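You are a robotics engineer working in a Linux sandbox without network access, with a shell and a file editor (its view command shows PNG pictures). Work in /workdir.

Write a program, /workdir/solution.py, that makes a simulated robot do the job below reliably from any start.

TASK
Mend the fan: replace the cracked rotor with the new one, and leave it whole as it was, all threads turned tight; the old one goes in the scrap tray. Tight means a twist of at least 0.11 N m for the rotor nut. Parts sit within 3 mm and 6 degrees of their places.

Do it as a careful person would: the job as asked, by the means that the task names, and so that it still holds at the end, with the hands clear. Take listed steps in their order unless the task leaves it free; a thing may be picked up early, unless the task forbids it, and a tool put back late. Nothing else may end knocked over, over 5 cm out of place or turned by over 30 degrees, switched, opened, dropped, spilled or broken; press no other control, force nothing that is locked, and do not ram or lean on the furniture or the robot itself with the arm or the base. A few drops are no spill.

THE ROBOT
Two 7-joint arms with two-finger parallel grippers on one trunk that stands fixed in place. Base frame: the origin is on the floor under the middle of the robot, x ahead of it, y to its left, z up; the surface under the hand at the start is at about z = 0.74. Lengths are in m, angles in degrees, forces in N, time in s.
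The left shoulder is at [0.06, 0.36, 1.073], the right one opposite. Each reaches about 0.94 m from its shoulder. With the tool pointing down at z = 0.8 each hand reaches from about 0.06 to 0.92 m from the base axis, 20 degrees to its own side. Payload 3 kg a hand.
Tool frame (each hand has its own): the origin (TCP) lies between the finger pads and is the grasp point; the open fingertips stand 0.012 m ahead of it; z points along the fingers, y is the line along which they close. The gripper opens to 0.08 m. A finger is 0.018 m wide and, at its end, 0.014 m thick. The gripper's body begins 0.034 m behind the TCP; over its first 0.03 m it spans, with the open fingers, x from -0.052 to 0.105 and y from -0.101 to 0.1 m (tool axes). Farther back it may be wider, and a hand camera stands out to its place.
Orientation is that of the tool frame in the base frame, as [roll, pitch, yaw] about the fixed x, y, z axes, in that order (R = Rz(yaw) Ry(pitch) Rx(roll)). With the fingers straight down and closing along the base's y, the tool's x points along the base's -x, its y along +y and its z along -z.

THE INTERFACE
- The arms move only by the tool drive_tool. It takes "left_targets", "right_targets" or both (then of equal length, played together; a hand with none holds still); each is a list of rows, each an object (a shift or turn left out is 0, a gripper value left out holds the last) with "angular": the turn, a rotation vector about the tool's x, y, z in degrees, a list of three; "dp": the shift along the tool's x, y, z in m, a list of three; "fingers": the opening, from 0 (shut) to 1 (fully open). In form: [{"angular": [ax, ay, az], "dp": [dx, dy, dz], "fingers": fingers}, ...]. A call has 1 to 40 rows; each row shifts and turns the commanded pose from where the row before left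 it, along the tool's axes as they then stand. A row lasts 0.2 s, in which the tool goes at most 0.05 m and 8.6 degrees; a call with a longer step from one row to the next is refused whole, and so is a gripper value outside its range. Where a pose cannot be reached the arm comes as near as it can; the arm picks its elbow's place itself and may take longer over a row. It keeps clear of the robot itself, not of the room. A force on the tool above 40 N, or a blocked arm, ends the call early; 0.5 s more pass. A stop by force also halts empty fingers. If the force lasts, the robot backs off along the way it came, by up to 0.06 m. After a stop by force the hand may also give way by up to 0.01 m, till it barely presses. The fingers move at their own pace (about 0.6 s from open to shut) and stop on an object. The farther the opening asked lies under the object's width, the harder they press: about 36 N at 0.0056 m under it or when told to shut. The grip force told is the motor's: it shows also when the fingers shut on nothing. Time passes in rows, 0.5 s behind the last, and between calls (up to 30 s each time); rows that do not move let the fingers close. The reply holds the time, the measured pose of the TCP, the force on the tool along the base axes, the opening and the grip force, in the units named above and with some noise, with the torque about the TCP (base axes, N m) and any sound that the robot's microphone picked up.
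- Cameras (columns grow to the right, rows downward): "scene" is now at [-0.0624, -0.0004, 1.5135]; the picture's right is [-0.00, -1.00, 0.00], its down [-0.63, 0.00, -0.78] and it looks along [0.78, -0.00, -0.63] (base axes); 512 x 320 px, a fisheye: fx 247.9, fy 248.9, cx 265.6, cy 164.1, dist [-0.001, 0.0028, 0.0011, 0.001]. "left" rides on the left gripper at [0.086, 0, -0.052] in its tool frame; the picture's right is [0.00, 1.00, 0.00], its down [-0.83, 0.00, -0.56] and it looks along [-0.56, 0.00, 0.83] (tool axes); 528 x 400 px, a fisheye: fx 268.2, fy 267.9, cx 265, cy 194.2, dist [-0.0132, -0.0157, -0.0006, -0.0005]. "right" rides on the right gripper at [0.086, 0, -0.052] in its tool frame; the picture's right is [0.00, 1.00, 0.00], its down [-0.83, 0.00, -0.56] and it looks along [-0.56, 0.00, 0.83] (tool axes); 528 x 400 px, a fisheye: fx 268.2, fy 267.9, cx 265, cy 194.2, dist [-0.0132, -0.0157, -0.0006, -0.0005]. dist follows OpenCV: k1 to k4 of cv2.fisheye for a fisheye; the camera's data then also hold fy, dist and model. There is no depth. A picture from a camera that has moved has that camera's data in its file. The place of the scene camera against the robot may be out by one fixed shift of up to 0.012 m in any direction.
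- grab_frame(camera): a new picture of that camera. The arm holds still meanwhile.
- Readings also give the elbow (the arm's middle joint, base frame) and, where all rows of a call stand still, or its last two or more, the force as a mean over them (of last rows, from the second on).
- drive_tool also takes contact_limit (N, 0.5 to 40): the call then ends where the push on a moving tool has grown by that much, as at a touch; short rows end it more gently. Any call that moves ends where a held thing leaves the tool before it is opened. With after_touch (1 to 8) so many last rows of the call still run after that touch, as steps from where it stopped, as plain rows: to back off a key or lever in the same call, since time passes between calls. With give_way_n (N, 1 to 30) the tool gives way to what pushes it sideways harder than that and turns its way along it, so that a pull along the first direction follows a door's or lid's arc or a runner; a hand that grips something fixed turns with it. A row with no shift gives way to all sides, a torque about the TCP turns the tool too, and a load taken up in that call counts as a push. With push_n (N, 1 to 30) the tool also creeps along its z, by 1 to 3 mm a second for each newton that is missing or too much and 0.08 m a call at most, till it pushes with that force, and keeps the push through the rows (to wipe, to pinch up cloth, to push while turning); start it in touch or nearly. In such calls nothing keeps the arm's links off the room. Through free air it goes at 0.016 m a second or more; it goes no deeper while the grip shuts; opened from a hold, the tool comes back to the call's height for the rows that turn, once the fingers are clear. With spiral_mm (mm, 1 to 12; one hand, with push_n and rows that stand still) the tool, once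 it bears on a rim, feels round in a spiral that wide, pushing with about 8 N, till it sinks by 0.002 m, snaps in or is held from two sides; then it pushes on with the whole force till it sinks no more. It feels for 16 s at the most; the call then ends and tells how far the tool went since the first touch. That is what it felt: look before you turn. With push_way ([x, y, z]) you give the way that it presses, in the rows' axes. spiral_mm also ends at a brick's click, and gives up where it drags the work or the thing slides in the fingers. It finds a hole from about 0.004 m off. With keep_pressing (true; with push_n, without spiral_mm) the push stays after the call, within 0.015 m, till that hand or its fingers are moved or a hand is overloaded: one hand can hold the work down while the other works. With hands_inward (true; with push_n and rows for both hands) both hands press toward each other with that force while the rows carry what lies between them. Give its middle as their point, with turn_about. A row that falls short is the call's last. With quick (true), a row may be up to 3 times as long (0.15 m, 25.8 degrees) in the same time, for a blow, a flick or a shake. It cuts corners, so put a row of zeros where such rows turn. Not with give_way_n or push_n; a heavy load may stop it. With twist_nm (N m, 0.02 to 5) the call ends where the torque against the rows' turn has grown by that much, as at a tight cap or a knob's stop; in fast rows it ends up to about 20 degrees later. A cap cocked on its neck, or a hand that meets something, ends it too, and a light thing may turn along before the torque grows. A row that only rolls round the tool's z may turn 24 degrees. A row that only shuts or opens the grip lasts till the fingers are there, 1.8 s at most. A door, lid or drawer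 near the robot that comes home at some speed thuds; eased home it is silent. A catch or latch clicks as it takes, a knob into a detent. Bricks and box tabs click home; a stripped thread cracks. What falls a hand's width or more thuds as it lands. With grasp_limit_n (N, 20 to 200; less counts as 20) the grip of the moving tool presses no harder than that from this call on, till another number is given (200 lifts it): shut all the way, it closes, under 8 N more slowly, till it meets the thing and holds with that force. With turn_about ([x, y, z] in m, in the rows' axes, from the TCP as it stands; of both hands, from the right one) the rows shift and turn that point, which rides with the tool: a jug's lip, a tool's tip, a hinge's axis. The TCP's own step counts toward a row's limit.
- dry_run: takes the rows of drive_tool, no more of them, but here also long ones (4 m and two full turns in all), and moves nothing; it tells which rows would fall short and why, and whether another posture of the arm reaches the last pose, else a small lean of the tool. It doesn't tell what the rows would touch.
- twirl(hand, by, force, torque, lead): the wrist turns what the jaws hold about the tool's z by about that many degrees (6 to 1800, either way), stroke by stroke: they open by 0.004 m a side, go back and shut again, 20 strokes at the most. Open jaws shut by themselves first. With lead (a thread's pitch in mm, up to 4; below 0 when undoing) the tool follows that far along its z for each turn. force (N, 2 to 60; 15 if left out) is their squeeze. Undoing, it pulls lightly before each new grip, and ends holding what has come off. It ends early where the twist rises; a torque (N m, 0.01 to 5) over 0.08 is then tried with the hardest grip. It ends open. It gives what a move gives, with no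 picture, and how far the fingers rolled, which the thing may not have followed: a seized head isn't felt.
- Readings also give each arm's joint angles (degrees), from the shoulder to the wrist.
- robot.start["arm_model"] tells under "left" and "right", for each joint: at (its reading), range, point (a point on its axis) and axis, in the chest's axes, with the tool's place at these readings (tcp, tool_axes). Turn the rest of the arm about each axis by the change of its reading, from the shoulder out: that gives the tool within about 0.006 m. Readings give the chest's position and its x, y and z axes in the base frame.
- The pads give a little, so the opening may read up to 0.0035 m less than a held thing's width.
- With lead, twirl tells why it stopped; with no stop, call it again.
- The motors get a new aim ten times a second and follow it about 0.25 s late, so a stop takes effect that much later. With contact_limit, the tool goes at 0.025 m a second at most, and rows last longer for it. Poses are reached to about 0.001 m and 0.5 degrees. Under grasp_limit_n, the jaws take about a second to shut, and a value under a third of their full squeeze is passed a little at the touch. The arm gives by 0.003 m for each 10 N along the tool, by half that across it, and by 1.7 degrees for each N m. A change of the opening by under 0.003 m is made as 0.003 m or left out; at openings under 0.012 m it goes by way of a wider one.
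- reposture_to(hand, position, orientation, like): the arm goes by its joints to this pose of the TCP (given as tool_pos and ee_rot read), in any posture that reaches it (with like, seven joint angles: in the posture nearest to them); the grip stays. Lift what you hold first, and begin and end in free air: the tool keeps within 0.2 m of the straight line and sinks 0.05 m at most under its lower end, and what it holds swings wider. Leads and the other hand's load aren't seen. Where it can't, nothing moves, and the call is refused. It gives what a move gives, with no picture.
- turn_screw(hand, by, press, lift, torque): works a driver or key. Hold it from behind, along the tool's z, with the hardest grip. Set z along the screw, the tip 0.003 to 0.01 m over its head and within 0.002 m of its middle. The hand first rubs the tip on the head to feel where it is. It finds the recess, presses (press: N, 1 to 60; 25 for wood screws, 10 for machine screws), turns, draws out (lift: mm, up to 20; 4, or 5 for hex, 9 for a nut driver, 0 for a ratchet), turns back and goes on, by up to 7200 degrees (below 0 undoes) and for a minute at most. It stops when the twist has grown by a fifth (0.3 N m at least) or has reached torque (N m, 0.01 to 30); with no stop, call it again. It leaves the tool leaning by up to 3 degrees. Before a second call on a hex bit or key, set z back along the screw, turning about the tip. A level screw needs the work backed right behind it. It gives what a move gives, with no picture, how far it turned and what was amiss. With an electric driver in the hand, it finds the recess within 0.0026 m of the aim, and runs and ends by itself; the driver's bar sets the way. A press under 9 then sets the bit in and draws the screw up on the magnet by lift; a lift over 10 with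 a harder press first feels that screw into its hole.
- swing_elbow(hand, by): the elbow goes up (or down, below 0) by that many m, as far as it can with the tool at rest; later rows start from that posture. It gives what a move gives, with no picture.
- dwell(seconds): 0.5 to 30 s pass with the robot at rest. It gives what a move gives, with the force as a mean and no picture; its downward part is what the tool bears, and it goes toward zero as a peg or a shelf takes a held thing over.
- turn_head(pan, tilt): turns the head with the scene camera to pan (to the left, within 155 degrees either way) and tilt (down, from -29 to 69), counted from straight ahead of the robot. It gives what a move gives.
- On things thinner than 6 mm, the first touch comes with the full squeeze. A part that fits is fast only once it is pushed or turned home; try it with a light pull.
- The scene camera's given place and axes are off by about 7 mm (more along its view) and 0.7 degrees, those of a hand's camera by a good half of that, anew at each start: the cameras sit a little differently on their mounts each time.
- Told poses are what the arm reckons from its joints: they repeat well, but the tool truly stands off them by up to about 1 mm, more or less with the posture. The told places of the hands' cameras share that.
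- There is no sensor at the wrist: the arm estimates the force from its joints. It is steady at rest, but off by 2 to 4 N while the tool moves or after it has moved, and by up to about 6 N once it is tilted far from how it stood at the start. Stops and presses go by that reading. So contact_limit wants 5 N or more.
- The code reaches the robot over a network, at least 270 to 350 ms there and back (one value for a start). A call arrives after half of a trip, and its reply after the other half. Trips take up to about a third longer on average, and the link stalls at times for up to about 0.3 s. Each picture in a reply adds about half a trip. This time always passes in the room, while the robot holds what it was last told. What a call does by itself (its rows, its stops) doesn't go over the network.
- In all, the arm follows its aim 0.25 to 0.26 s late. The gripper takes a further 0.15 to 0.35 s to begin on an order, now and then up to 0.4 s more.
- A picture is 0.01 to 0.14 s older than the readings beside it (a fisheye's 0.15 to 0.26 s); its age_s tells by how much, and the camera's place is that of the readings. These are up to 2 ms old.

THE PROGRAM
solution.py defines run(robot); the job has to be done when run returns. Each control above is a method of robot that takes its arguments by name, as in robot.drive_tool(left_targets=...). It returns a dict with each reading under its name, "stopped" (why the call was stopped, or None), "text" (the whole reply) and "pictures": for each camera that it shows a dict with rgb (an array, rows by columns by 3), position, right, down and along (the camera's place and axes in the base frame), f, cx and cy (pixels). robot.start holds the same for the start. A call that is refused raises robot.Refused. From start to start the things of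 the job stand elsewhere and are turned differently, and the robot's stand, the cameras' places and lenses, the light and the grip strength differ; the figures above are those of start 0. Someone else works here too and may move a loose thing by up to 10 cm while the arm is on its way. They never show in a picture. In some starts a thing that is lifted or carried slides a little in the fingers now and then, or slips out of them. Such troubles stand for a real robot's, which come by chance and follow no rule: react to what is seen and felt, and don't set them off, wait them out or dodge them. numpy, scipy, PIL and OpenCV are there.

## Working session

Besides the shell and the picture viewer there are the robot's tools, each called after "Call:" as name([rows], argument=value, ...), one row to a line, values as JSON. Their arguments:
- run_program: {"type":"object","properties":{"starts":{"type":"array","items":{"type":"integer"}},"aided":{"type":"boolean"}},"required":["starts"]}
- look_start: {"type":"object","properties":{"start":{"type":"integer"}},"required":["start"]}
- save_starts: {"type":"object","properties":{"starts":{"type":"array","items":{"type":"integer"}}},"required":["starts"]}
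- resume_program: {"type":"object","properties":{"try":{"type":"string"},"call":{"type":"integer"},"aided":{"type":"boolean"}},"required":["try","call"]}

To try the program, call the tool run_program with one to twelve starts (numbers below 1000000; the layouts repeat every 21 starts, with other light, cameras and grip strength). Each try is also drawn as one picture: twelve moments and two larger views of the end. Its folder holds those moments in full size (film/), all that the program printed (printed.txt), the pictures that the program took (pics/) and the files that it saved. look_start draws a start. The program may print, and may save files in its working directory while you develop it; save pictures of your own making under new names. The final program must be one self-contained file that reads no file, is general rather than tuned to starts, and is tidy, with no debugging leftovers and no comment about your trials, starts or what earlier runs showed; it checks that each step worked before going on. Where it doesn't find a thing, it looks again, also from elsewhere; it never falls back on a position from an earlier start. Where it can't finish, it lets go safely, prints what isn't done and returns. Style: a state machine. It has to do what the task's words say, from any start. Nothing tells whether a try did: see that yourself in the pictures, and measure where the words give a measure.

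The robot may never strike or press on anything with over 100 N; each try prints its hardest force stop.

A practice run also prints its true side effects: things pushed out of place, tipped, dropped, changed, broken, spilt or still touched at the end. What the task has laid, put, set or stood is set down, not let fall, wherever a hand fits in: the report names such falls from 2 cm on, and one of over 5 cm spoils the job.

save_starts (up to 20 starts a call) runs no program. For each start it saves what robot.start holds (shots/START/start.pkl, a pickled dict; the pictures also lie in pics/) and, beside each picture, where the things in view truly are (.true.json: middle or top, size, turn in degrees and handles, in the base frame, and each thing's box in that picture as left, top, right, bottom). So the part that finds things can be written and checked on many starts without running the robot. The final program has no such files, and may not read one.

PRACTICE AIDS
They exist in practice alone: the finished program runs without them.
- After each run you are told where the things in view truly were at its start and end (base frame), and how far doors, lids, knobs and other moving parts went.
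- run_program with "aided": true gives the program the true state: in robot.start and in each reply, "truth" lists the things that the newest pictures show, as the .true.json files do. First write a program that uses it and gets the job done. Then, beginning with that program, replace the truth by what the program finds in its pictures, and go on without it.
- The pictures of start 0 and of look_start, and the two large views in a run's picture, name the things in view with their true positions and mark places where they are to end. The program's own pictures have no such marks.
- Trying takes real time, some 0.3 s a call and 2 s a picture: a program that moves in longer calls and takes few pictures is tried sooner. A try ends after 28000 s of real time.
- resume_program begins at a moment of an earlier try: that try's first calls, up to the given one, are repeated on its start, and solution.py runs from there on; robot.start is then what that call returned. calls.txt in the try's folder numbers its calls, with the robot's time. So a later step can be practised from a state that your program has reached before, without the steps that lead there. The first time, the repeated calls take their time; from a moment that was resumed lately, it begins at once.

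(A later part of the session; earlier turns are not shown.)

View /workdir/runs/015_start0/film.png

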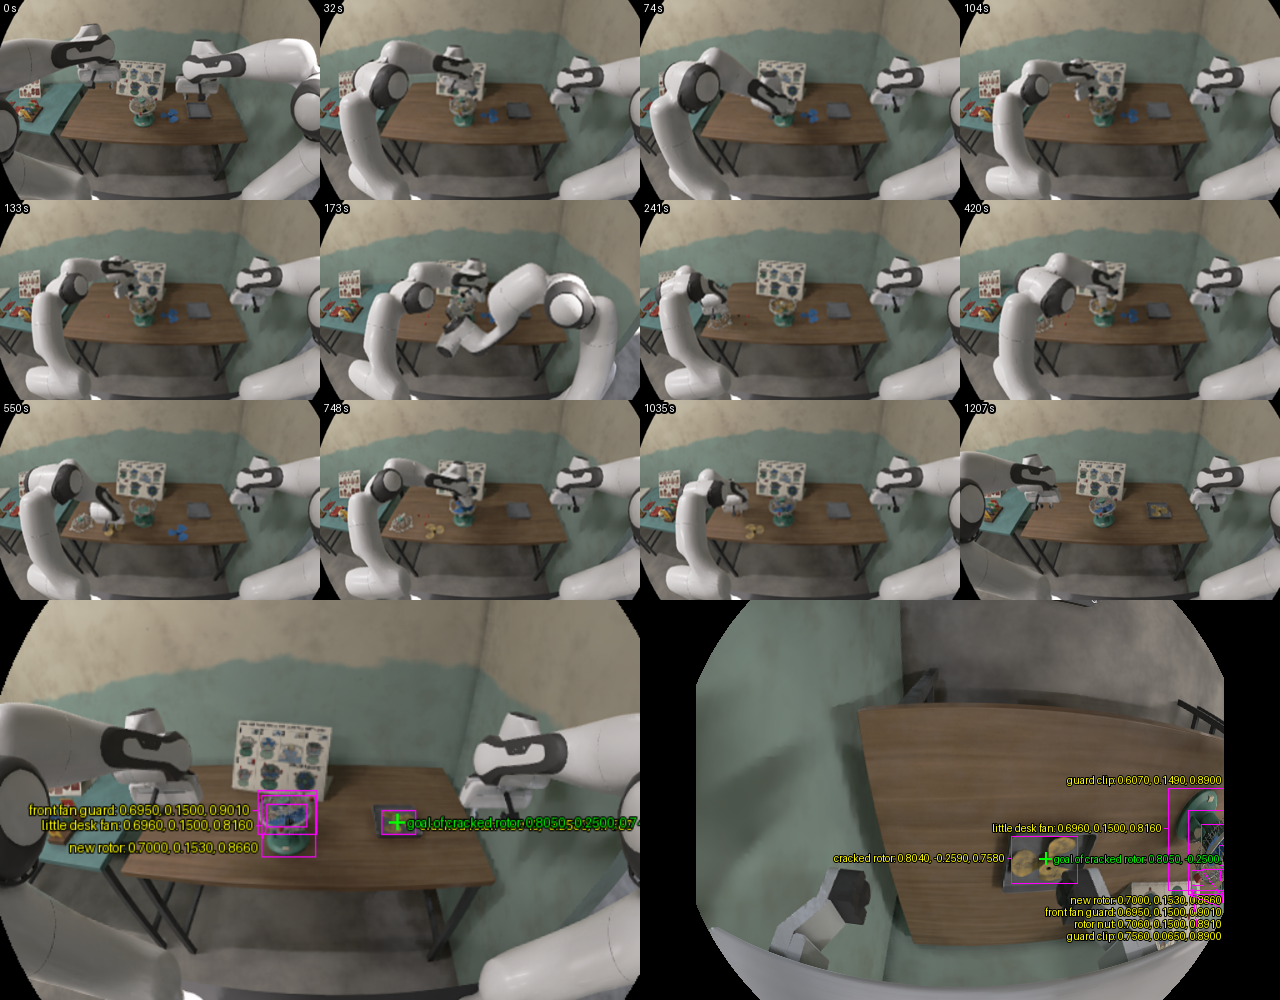

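```bash
cd /workdir && wc -l src/*.py dev/hooks.py && ls runs && cat src/e_arm.py
```

```text
   86 src/a_geometry.py
   97 src/b_shapes.py
  213 src/c_vision.py
  163 src/d_reach.py
  147 src/e_arm.py
  487 src/f_job.py
   73 dev/hooks.py
 1266 total
003_start0
004_start0
005_start0
006_start0
007_start0
008_start0
009_start0
010_start0
011_start0
012_start0
013_start0
014_start0
015_start0
# ---------------------------------------------------------------- the arms

class Setback(Exception):
    """A step did not work; it may on another try."""


class Arm:
    """One arm: its readings, the pose that it was last sent to, and what it holds."""

    def __init__(self, robot, side):
        self.robot, self.side = robot, side
        self.mount = Pose()
        self.load = self.hold = None
        self.read(robot.start)
        self.aim = self.pose

    def read(self, reply):
        def own(name):
            return reply[f'{self.side}_{name}']
        self.pose = Pose(own('tool_pos'), Rotation.from_euler('xyz', own('ee_rot'), degrees=True).as_matrix())
        self.force, self.torque = np.array(own('force')), own('moment')[2]
        self.opening, self.roll = own('opening'), own('joint angles')[6]
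        self.stopped, self.text = reply.get('stopped') or '', reply.get('text') or ''
        return reply

    def play(self, rows, **limits):
        """Drive the rows; True if all of them ran."""
        for first in range(0, len(rows), 40):
            self.read(self.robot.drive_tool(**{f'{self.side}_targets': rows[first:first + 40]}, **limits))
            if self.stopped or 'out of reach' in self.text:
                return False
        return True

    def rows(self, targets, step):
        poses = [self.aim] + route(self.side, self.aim, targets, step, roll=self.roll)
        changes = [before.inverse() @ after for before, after in zip(poses, poses[1:])]
        return [{'dp': change.p.tolist(), 'angular': Rotation.from_matrix(change.R).as_rotvec(degrees=True).tolist()}
                for change in changes]

    def grips(self, kind):
        return abs(self.opening - kind.width) < 0.0035

    def mind_load(self):
        if self.load:
            self.load.pose = self.pose @ self.hold
            if self.opening < self.load.kind.width - 0.004:
                lost, self.load, self.aim = self.load, None, self.pose
                raise Setback(f'the {lost.name} slipped out of the fingers')

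    def halted(self):
        reason = self.stopped or 'out of reach'
        self.read(self.robot.dwell(seconds=0.8))
        self.aim = self.pose
        self.mind_load()
        raise Setback(f'the {self.side} arm stopped: {reason}')

    def move(self, *targets, width=None, step=0.04, still=0):
        rows = self.rows(targets, step)
        if width is not None:
            rows[len(rows) // 2]['fingers'] = width / 0.08
        if not self.play(rows + [{}] * still):
            self.halted()
        self.aim = targets[-1]
        self.mind_load()

    def within_reach(self, pose):
        posture = Posture(self.side, pose.p, pose.R)
        return pose + unit((SHOULDER[self.side] - pose.p) * [1, 1, 0]) * 1.1 * max(0, posture.span - 0.7)

    def travel(self, target, width=None, still=2):
        """Go to a pose by way of a height that clears everything on the table."""
        near = apart(self.aim.p, target.p) < 0.015 and np.trace(self.aim.R.T @ target.R) > 2.95
        overhead = [self.within_reach(pose.at(max(pose.p[2], CRUISE))) for pose in (self.aim, target)]
        self.move(*([] if near else overhead), target, width=width, still=still)

    def settle(self, target):
        """Go to a nearby pose and take out what error the readings show there."""
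        for _ in range(3):
            self.move(target, step=0.008, still=1)
            miss = target.inverse() @ self.pose
            if np.linalg.norm(miss.p) < 0.0005 and max(miss.tilt, abs(miss.yaw)) < 0.3:
                return
            self.aim = self.pose

    def feel(self, target, limit=6, step=0.002):
        """Move straight toward a pose till something is touched; True if something was."""
        if self.play(self.rows([target], step), contact_limit=limit):
            self.aim = target
        elif 'as much as was asked' in self.stopped:
            way = unit(target.p - self.aim.p)
            self.aim = self.aim + way * (way @ (self.pose.p - self.aim.p))
        else:
            self.halted()
        self.mind_load()
        return bool(self.stopped)

    def sink(self, z, beyond=0.0, step=0.002):
        """Go down to height z, or up to `beyond` lower, yielding to side pushes; gives how far above z it ends."""
        for _ in range(5):
            before = self.pose.p[2]
            if not self.feel(self.aim.at(z - beyond), step=step):
                break
            if self.pose.p[2] < z + 0.002 or self.pose.p[2] > before - 0.0007:
                break
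            self.move(self.aim + 1.5 * (self.pose.p - self.aim.p) * [1, 1, 0])
        return self.pose.p[2] - z

    def jaws(self, width):
        self.play([{'fingers': width / 0.08}])

    def take(self, part):
        self.load, self.hold = part, self.pose.inverse() @ part.pose
        self.hold.p[1] = 0

    def release(self, margin=0.012, rise=0.03):
        self.mind_load()
        self.load = None
        self.jaws(min(0.08, self.opening + margin))
        self.move(self.aim + UP * rise, step=0.015)

    def twirl(self, by, force, **options):
        self.load = None
        reply = self.read(self.robot.twirl(hand=self.side, by=by, force=force,
                                           lead=math.copysign(THREAD_PITCH_MM, by), **options))
        self.aim = self.pose
        return reply

    def look(self):
        return View(self.robot.grab_frame(camera=self.side)['pictures'][self.side], self.pose, self.opening, self.mount)

    def look_at(self, point, z=CRUISE + 0.02, turn=0, width=0.08):
        yaw = outward(self.side, point) + turn
        self.travel(self.within_reach(Pose(point - polar(0.025, yaw), attitude(yaw)).at(z)), width)
        return self.look()

    def calibrate(self, thing, z):
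        """Find how the camera sits on the hand, by looking at one thing from all round."""
        turns = np.array([75, -10, -95, -180]) * SIGN[self.side]
        views = [self.look_at(thing.pose.p, z + rise, turn) for turn, rise in zip(turns, (0, 0.05, -0.01, 0.02))]
        pose, match, mount = fit(views, thing.kind.shape, thing.pose, STANDING, Pose(),
                                 reaches=(16, 12, 9, 6, 4, 2.5, 1.5, 1.5))
        if match < 0.6:
            raise Setback(f'the views of the {thing.name} do not agree')
        thing.pose, self.mount = pose, mount
        return views
```

```bash
cd /workdir && cat src/f_job.py
```

```text
# ---------------------------------------------------------------- handling things

@dataclass(eq=False)
class Thing:
    name: str
    kind: Kind
    seat: Pose = None   # where it belongs, in the fan's frame
    pose: Pose = None   # where it was last seen or held

    def columns(self):
        return [(*self.pose((x, y, 0))[:2], radius, self.pose.p[2] + top) for x, y, radius, top in self.kind.bulk]

    def seen_at(self, pose):
        """Take a new pose, turned to the look-alike that is nearest to the old one."""
        if self.pose and self.kind.period:
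            change = pose.yaw - self.pose.yaw
            pose = Pose(pose.p, pose.R @ spin(wrap(change, self.kind.period) - change))
        self.pose = pose


ALL_ROUND = range(0, 360, 15)
LEANS = (0, *(sign * lean for lean in range(6, 50, 6) for sign in (1, -1)))
LOOKOUTS = {'left': [(0.62, 0.3), (0.62, 0.0), (0.78, 0.35), (0.62, 0.6), (0.45, 0.3)],
            'right': [(0.62, -0.2), (0.62, 0.08), (0.78, -0.15), (0.62, -0.5), (0.45, -0.2)]}


class Bench:
    """The things on the table, and the ways to find, pick up, set down and fit them."""

    CELL = 0.005

    def __init__(self, robot):
        self.left, self.right = Arm(robot, 'left'), Arm(robot, 'right')
        self.fan, self.tray = Thing('fan', SHUT_FAN), Thing('scrap tray', TRAY)
        self.clips = [Thing('clip', CLIP, Pose(stud + UP * CLIP_SEAT)) for stud in STUDS]
        self.guard = Thing('guard', GUARD, Pose(UP * GUARD_SEAT))
        self.nut = Thing('nut', NUT, Pose(UP * NUT_SEAT))
        self.old = Thing('cracked rotor', OLD_ROTOR, Pose(UP * ROTOR_SEAT))
        self.new = Thing('new rotor', NEW_ROTOR, Pose(UP * ROTOR_SEAT))
        self.things = [self.fan, self.tray, self.guard, self.nut, self.old, self.new, *self.clips]
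        self.cells = grid((0.7, 0.1), 0.65, self.CELL)
        self.bare = np.zeros(self.cells.shape[:2], bool)

    def use(self, arm):
        """Clear the other arm out of the way."""
        other = self.right if arm is self.left else self.left
        if other.aim is not REST[other.side]:
            other.travel(REST[other.side], still=0)
        return arm

    def place_of(self, part):
        return self.fan.pose @ part.seat

    def on_table(self, thing):
        return thing.pose is not None and thing.pose.p[2] < TABLE + 0.01

    def others(self, part):
        return [thing for thing in self.things if thing is not part and self.on_table(thing)]

    def note_bare_table(self, view):
        self.bare |= cv2.blur(view.from_above('wood', self.cells, TABLE)[0], (3, 3)) > 0.6

    def spot(self, view, thing, radius, heights=(TABLE,)):
        """Look for a thing in a view, within radius of where it was; True if it is there."""
        near = (thing.pose or view.tool).p
        twins = [other.pose.p for other in self.others(thing) if other.kind is thing.kind]
        for z in heights:
            for pose in find(view, thing.kind, near, radius, z):
                if all(apart(pose.p, twin) > 0.012 for twin in twins):
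                    thing.seen_at(pose)
                    return True
        return False

    def locate(self, arm, thing):
        """Look for a thing where it was, and then from other places over the table."""
        self.use(arm)
        if thing.pose:
            view = arm.look_at(thing.pose.p)
            if self.spot(view, thing, 0.02, [TABLE if self.on_table(thing) else self.place_of(thing).p[2]]):
                return view
            if self.spot(view, thing, 0.2):
                return view
        for x, y in LOOKOUTS[arm.side]:
            view = arm.look_at(np.array([x, y, 0]), CRUISE + 0.08)
            if self.spot(view, thing, 0.45):
                return view
        raise Setback(f'the {thing.name} is not to be seen')

    def follow_fan(self, view):
        pose, match, _ = fit([view], self.fan.kind.shape, self.fan.pose, STANDING)
        if match > 0.5:
            self.fan.pose = pose
        return match > 0.5

    def costs(self, arm, poses, part):
        """How awkward each tool pose is for handling a part; infinite if out of reach or obstructed."""
        stand = postures(arm.side, poses)
        balls = stand.balls()[:, :-2]
        room = clearance(balls, [column for thing in self.others(part) for column in thing.columns()])
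        overhang = (balls[..., 0] + balls[..., 3]).max(axis=1) - stand.p[:, 0]
        lean = np.degrees(np.arccos(np.clip(-stand.R[:, 2, 2], -1, 1)))
        cost = lean + 0.02 * np.abs(stand.roll) + 30 * overhang - 400 * np.minimum(room, 0.025)
        return np.where(stand.reachable() & (room > 0.006), cost, np.inf)

    def easiest(self, arm, poses, part):
        costs = self.costs(arm, poses, part)
        return poses[costs.argmin()] if np.isfinite(costs.min()) else None

    def grip_on(self, arm, part, point, leans=(0,), yaws=ALL_ROUND):
        """The easiest grip on a part that stands at a point, or None."""
        turns = [attitude(yaw, lean) for lean in leans for yaw in yaws]
        return self.easiest(arm, [Pose(point + UP * (part.kind.grip - 0.012 + tip_depth(R)), R) for R in turns], part)

    def least_lean(self, arm, part, point, yaws=ALL_ROUND):
        grip = self.grip_on(arm, part, point, LEANS, yaws)
        if grip is None:
            raise Setback(f'the place for the {part.name} is out of reach')
        return -math.degrees(math.asin(grip.R[2, 0]))

    def pick(self, arm, part, leans=(0,), turns=ALL_ROUND):
        """Pick a part up, with the hand at one of the given turns from it."""
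        if arm.load is part:
            return
        self.locate(arm, part)
        grip = self.grip_on(arm, part, part.pose.p, leans, [part.pose.yaw + turn for turn in turns])
        if grip is None:
            raise Setback(f'the {part.name} is out of reach')
        expected = part.pose.p
        arm.travel(grip + UP * 0.04, width=part.kind.width + 0.022)
        if not self.spot(arm.look(), part, 0.015, [expected[2]]):
            raise Setback(f'the {part.name} is no longer where it was')
        grip = grip + (part.pose.p - expected)
        arm.aim = arm.pose
        arm.move(grip + UP * 0.02, step=0.01)
        if arm.sink(grip.p[2], step=0.004) > 0.003:
            arm.move(grip + UP * 0.04)
            raise Setback(f'the fingers did not get round the {part.name}')
        arm.settle(grip)
        self.grasp(arm, part)
        arm.move(arm.aim + UP * (0.02 if self.on_table(part) else 0.045), step=0.005)

    def grasp(self, arm, part):
        arm.jaws(0)
        if not arm.grips(part.kind):
            arm.jaws(part.kind.width + 0.012)
            arm.move(arm.aim + UP * 0.04, step=0.01)
            raise Setback(f'the fingers missed the {part.name}')
        arm.take(part)

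    def check_hold(self, arm, view):
        """See how the load sits in the fingers."""
        view, shape = view.in_tool_frame(), arm.load.kind.shape
        hold, match, _ = fit([view], shape, arm.hold, HELD)
        if match > 0.4:
            arm.hold = hold
        arm.mind_load()

    def carrying(self, arm, point, z, yaws=ALL_ROUND):
        """The easiest tool pose that stands the load upright at a point, or None."""
        return self.easiest(arm, [upright(point, z, yaw) @ arm.hold.inverse() for yaw in yaws], arm.load)

    def free_spots(self, part, near):
        """Places on the bare table with room for a part, the nearest to a point first."""
        bare = cv2.morphologyEx(self.bare.astype(np.uint8), cv2.MORPH_CLOSE, np.ones((7, 7), np.uint8))
        room = cv2.distanceTransform(bare, cv2.DIST_L2, 5)[::4, ::4] * self.CELL
        spots = self.cells[::4, ::4][room > max(part.kind.radius + 0.012, 0.06)] + UP * TABLE
        for thing in self.others(part):
            least = max(part.kind.radius + thing.kind.radius + 0.015, 0.075)
            spots = spots[np.linalg.norm((spots - thing.pose.p)[:, :2], axis=1) > least]
        return spots[np.linalg.norm((spots - near)[:, :2], axis=1).argsort()]

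    def park(self, arm, near, takers):
        """Set the load down on the table near a point, where the given arms can take it up again."""
        part = arm.load
        for spot in self.free_spots(part, near):
            tool = self.carrying(arm, spot, TABLE)
            if tool and all(self.grip_on(taker, part, spot) for taker in takers):
                arm.travel(tool + UP * 0.03)
                self.check_hold(arm, arm.look())
                self.set_down(arm, upright(spot, TABLE, part.pose.yaw))
                return True
        return False

    def put_aside(self, arm):
        """Park the load to the left of the fan."""
        offset = (0.02, 0.28, 0) if arm.load.kind.radius < 0.05 else (-0.05, 0.46, 0)
        if not self.park(arm, self.fan.pose.p + offset, [arm]):
            raise Setback(f'there is no room for the {arm.load.name}')

    def set_down(self, arm, place):
        part, tool = arm.load, place @ arm.hold.inverse()
        arm.move(tool + UP * 0.008, step=0.015)
        if arm.sink(tool.p[2], beyond=0.008, step=0.0015) > 0.005:
            arm.move(tool + UP * 0.04, step=0.01)
            raise Setback(f'the {part.name} met something on its way down')
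        arm.release()
        part.pose = upright(part.pose.p, place.p[2], part.pose.yaw)

    def ferry(self, part, giver, taker, leans=(0,)):
        """Have one arm move a part to where the other can take it, unless it lies there already."""
        if giver.load is part or not (taker.load or self.grip_on(taker, part, part.pose.p, leans)):
            self.pick(giver, part, LEANS)
            if not self.park(giver, self.fan.pose.p + (-0.15, -0.25, 0), [taker]):
                raise Setback(f'there is no room to pass the {part.name} on')

    def thread_on(self, part, top, yaws, short=0.0):
        """Lower the held part over the shaft or studs that end at `top`, to `short` above its seat."""
        arm = self.left
        rise = top - part.seat.p[2]
        place = self.place_of(part)
        tool = self.carrying(arm, place.p, place.p[2], yaws)
        if tool is None:
            raise Setback(f'the place for the {part.name} is out of reach')
        turn = (tool @ arm.hold).yaw - place.yaw
        arm.travel(tool + UP * (rise + 0.025))
        for shift in [np.zeros(3), *ring(0.001, 0, 4)]:
            self.check_hold(arm, arm.look())
            tool = (self.place_of(part) + shift) @ Pose(R=spin(turn)) @ arm.hold.inverse()
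            arm.settle(tool + UP * (rise + 0.003))
            if arm.sink(tool.p[2] + short, beyond=0.005) < 0.003:
                return
            arm.move(tool + UP * (rise + 0.025), step=0.005, still=2)
        raise Setback(f'the {part.name} did not go down to its seat')


# ---------------------------------------------------------------- the job

class State(Enum):
    """The steps of the job, in their order."""
    SURVEY = 'find the fan, the new rotor and the scrap tray'
    UNCLIP = 'pull the clips off'
    OPEN = 'lift the guard off'
    UNSCREW = 'take the nut off'
    FETCH = 'bring the new rotor within reach'
    REMOVE = 'take the cracked rotor off'
    MOUNT = 'put the new rotor on'
    SCREW = 'turn the nut on tight'
    CLOSE = 'put the guard back'
    CLIP = 'press the clips home'
    SCRAP = 'lay the cracked rotor in the scrap tray'
    DONE = 'done'


class Job(Bench):
    """A state machine: each state has a method of its name, which gives the next state or raises Setback."""

    TRIES = 6

    def survey(self):
        for arm, things in ((self.right, (self.tray, self.new)), (self.left, (self.fan,))):
            view = arm.look()
            self.note_bare_table(view)
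            for thing in things:
                if not self.spot(view, thing, 0.5):
                    self.note_bare_table(self.locate(arm, thing))
        self.locate(self.left, self.fan)
        for view in self.left.calibrate(self.fan, CRUISE + 0.01):
            self.note_bare_table(view)
        for part in (self.guard, self.nut, self.old, *self.clips):
            part.pose = self.place_of(part)
        return State.UNCLIP

    def unclip(self):
        for clip in self.clips:
            if not self.on_table(clip):
                if self.left.load is not clip:
                    self.pull_off(clip)
                self.put_aside(self.left)
        return State.OPEN

    def pull_off(self, clip):
        """Pull a clip off its stud while the right hand holds the fan down."""
        left, right = self.left, self.right
        self.locate(left, self.fan)
        clip.pose = self.place_of(clip)
        grip, hold = plan_pull(self.fan.pose.p, clip.pose.p, self.fan.columns())
        far, near, hover = plan_approach(grip, hold + UP * 0.01, self.fan.columns())
        left.travel(grip + UP * 0.022, width=CLIP.width + 0.011, still=1)
        left.aim = left.pose
        left.move(grip + UP * 0.02)
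        left.sink(grip.p[2], step=0.004)
        left.settle(grip)
        self.grasp(left, clip)
        right.move(far, near, width=0)
        right.move(hover, step=0.015, still=1)
        self.bear_down(hold, 28)
        popped = False
        for rise in (0.012, 0.004, 0.004):
            left.move(left.aim + UP * rise, step=0.001)
            popped = 'pop' in left.text
            if popped:
                break
        left.move(grip + UP * (0.018 if popped else 0), step=0.003)
        right.move(hover, step=0.005)
        right.move(near, far, REST['right'])
        if not popped:
            left.release(margin=0.011)
            raise Setback('a clip did not come off')

    def bear_down(self, hold, force):
        """Press on the guard with the right hand, straight down."""
        arm = self.right
        idle = arm.force
        if not arm.feel(hold + UP * -0.012, limit=7):
            raise Setback('the right hand did not meet the guard')
        for _ in range(5):
            push = arm.force - idle
            if push[2] > force - 2:
                break
            arm.move(arm.aim + [push[0] * 0.0002, push[1] * 0.0002, max(-0.008, (push[2] - force) * 0.0005)], step=0.0015)

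    def open(self):
        self.pick(self.left, self.guard, turns=(-60, 60, 180))
        self.put_aside(self.left)
        self.fan.kind = OPEN_FAN
        return State.UNSCREW

    def centre_on_nut(self):
        """Bring the open fingers round the nut on the shaft; gives how far it stands above its seat."""
        arm, nut = self.left, self.nut
        if apart(arm.aim.p, self.fan.pose.p) > 0.01:
            self.locate(arm, self.fan)
            arm.travel(Pose(self.place_of(nut).p + UP * 0.05, attitude(outward('left', self.fan.pose.p))), width=0.046)
        view = arm.look()
        self.follow_fan(view)
        place = self.place_of(nut)
        fits = [fit([view], NUT.shape, place + UP * rise, np.array([0.0003, 0.0003, 0.004, 0, 0, 0])) for rise in (0, 0.004, 0.008)]
        nut.pose, match, _ = max(fits, key=lambda result: result[1])
        if match < 0.3:
            raise Setback('the nut is not on the shaft')
        arm.settle(Pose(nut.pose.p + UP * NUT.grip, attitude(bearing(-arm.pose.R[:, 0]))))
        return nut.pose.p[2] - place.p[2]

    def unscrew(self):
        arm = self.left
        for by, force in [(-20, 50)] + [(-1100, 20)] * 5:
            if arm.load is self.nut:
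                break
            self.centre_on_nut()
            arm.twirl(by, force)
            if 'come off' in arm.stopped and arm.grips(NUT):
                self.nut.pose = Pose(arm.pose.p - UP * NUT.grip)
                arm.take(self.nut)
                arm.move(arm.aim + UP * 0.02, step=0.004)
        if arm.load is not self.nut:
            raise Setback('the nut did not come off')
        self.put_aside(arm)
        return State.FETCH

    def fetch(self):
        giver = self.left if self.left.load else self.right
        if not giver.load:
            grips = {arm: self.grip_on(arm, self.new, self.new.pose.p, LEANS) for arm in (self.left, self.right)}
            giver = min(grips, key=lambda arm: grips[arm].R[2, 2] if grips[arm] else 1)
        self.ferry(self.new, giver, self.left)
        return State.MOUNT if self.on_table(self.old) else State.REMOVE

    def remove(self):
        arm = self.left
        if arm.load is not self.old:
            self.pick(arm, self.old)
            self.new.seat = Pose(self.new.seat.p, spin(self.old.pose.yaw - self.fan.pose.yaw))
        if not self.park(arm, self.fan.pose.p + (-0.15, -0.25, 0), [self.right]):
            self.put_aside(arm)
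        return State.MOUNT

    def mount(self):
        arm = self.left
        if arm.load is not self.new:
            self.locate(arm, self.fan)
            self.locate(arm, self.new)
            if not self.grip_on(arm, self.new, self.new.pose.p):
                return State.FETCH
            self.pick(arm, self.new)
        self.thread_on(self.new, SHAFT_TOP, [self.place_of(self.new).yaw + turn for turn in (0, 120, 240)])
        arm.release()
        self.follow_fan(self.locate(arm, self.new))
        return State.MOUNT if self.on_table(self.new) else State.SCREW

    def screw(self):
        arm = self.left
        if self.on_table(self.nut) or arm.load:
            self.pick(arm, self.nut)
            self.thread_on(self.nut, SHAFT_TOP, ALL_ROUND, short=0.0065)
            arm.twirl(720, 15)
        for _ in range(8):
            self.centre_on_nut()
            arm.twirl(1000, 15, torque=0.16)
            if 'twist' in arm.stopped and self.centre_on_nut() < 0.0015 and self.tighten():
                arm.move(arm.aim + UP * 0.03, step=0.015)
                return State.CLOSE
        raise Setback('the nut did not come tight')

    def tighten(self):
        """Turn the seated nut a little further with a hard grip; True if it holds against that."""
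        arm = self.left
        arm.jaws(0)
        firm = 0
        for _ in range(12):
            arm.move(arm.aim @ Pose(R=spin(1.2)), still=2)
            firm += arm.torque > 0.3
            if firm == 2:
                break
        arm.jaws(0.046)
        return firm == 2

    def close(self):
        arm = self.left
        if arm.load is not self.guard:
            self.locate(arm, self.fan)
            self.pick(arm, self.guard, turns=(-60, 60))
        self.thread_on(self.guard, STUD_TOP, [self.fan.pose.yaw])
        arm.release()
        self.fan.kind = SHUT_FAN
        return State.CLIP

    def clip(self):
        arm = self.left
        for clip in self.clips:
            if self.on_table(clip) or arm.load is clip:
                if not arm.load:
                    self.locate(arm, self.fan)
                place = self.place_of(clip).p
                yaws = [bearing(place - self.fan.pose.p) + turn for turn in (0, -12, 12, 180, 168, 192)]
                self.pick(arm, clip, [self.least_lean(arm, clip, place, yaws)])
                turn = clip.pose.yaw - bearing(-arm.pose.R[:, 0])
                self.thread_on(clip, STUD_TOP, [yaw + turn for yaw in yaws], short=0.005)
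                self.press_home(clip)
        self.locate(arm, self.fan)
        return State.SCRAP

    def press_home(self, clip):
        arm = self.left
        idle = arm.force[2]
        for _ in range(10):
            arm.move(arm.aim + UP * -0.002, step=0.001)
            if 'click' in arm.text or arm.force[2] - idle > 24:
                break
        clicked = 'click' in arm.text
        arm.move(arm.aim.at(arm.pose.p[2]), step=0.003)
        arm.release(margin=0.011)
        if not clicked:
            print('no click')

    def scrap(self):
        arm = self.right
        if arm.load is not self.old:
            lean = self.least_lean(arm, self.old, self.tray.pose.p + (0.01, 0, 0))
            self.ferry(self.old, self.left, arm, [lean])
            self.locate(arm, self.old)
            arm.calibrate(self.old, CRUISE)
            self.locate(arm, self.tray)
            self.pick(arm, self.old, [self.least_lean(arm, self.old, self.tray.pose.p + (0.005, 0, 0))])
        tool = self.carrying(arm, self.tray.pose.p, TABLE + 0.004)
        arm.travel(tool + UP * 0.05)
        self.check_hold(arm, arm.look())
        self.set_down(arm, upright(self.tray.pose.p, TABLE + 0.004, self.old.pose.yaw))
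        arm.look_at(self.tray.pose.p)
        return State.DONE

    def withdraw(self):
        """Set down whatever is held, and take both hands away."""
        for arm in (self.right, self.left):
            try:
                if arm.load:
                    self.park(arm, arm.pose.p, [])
                if arm.aim is not REST[arm.side]:
                    arm.travel(REST[arm.side], still=0)
            except Setback as setback:
                print(f'While withdrawing: {setback}.')

    def run(self, state=State.SURVEY):
        tries = dict.fromkeys(State, 0)
        while state is not State.DONE and tries[state] < self.TRIES:
            tries[state] += 1
            try:
                state = getattr(self, state.name.lower())()
            except Setback as setback:
                print(f'While trying to {state.value}: {setback}.')
        self.withdraw()
        steps = list(State)
        undone = [step.value for step in steps[steps.index(state):-1]]
        print('Not done: ' + '; '.join(undone) + '.' if undone else 'The fan is mended and the cracked rotor is in the tray.')


def run(robot):
    Job(robot).run()
```

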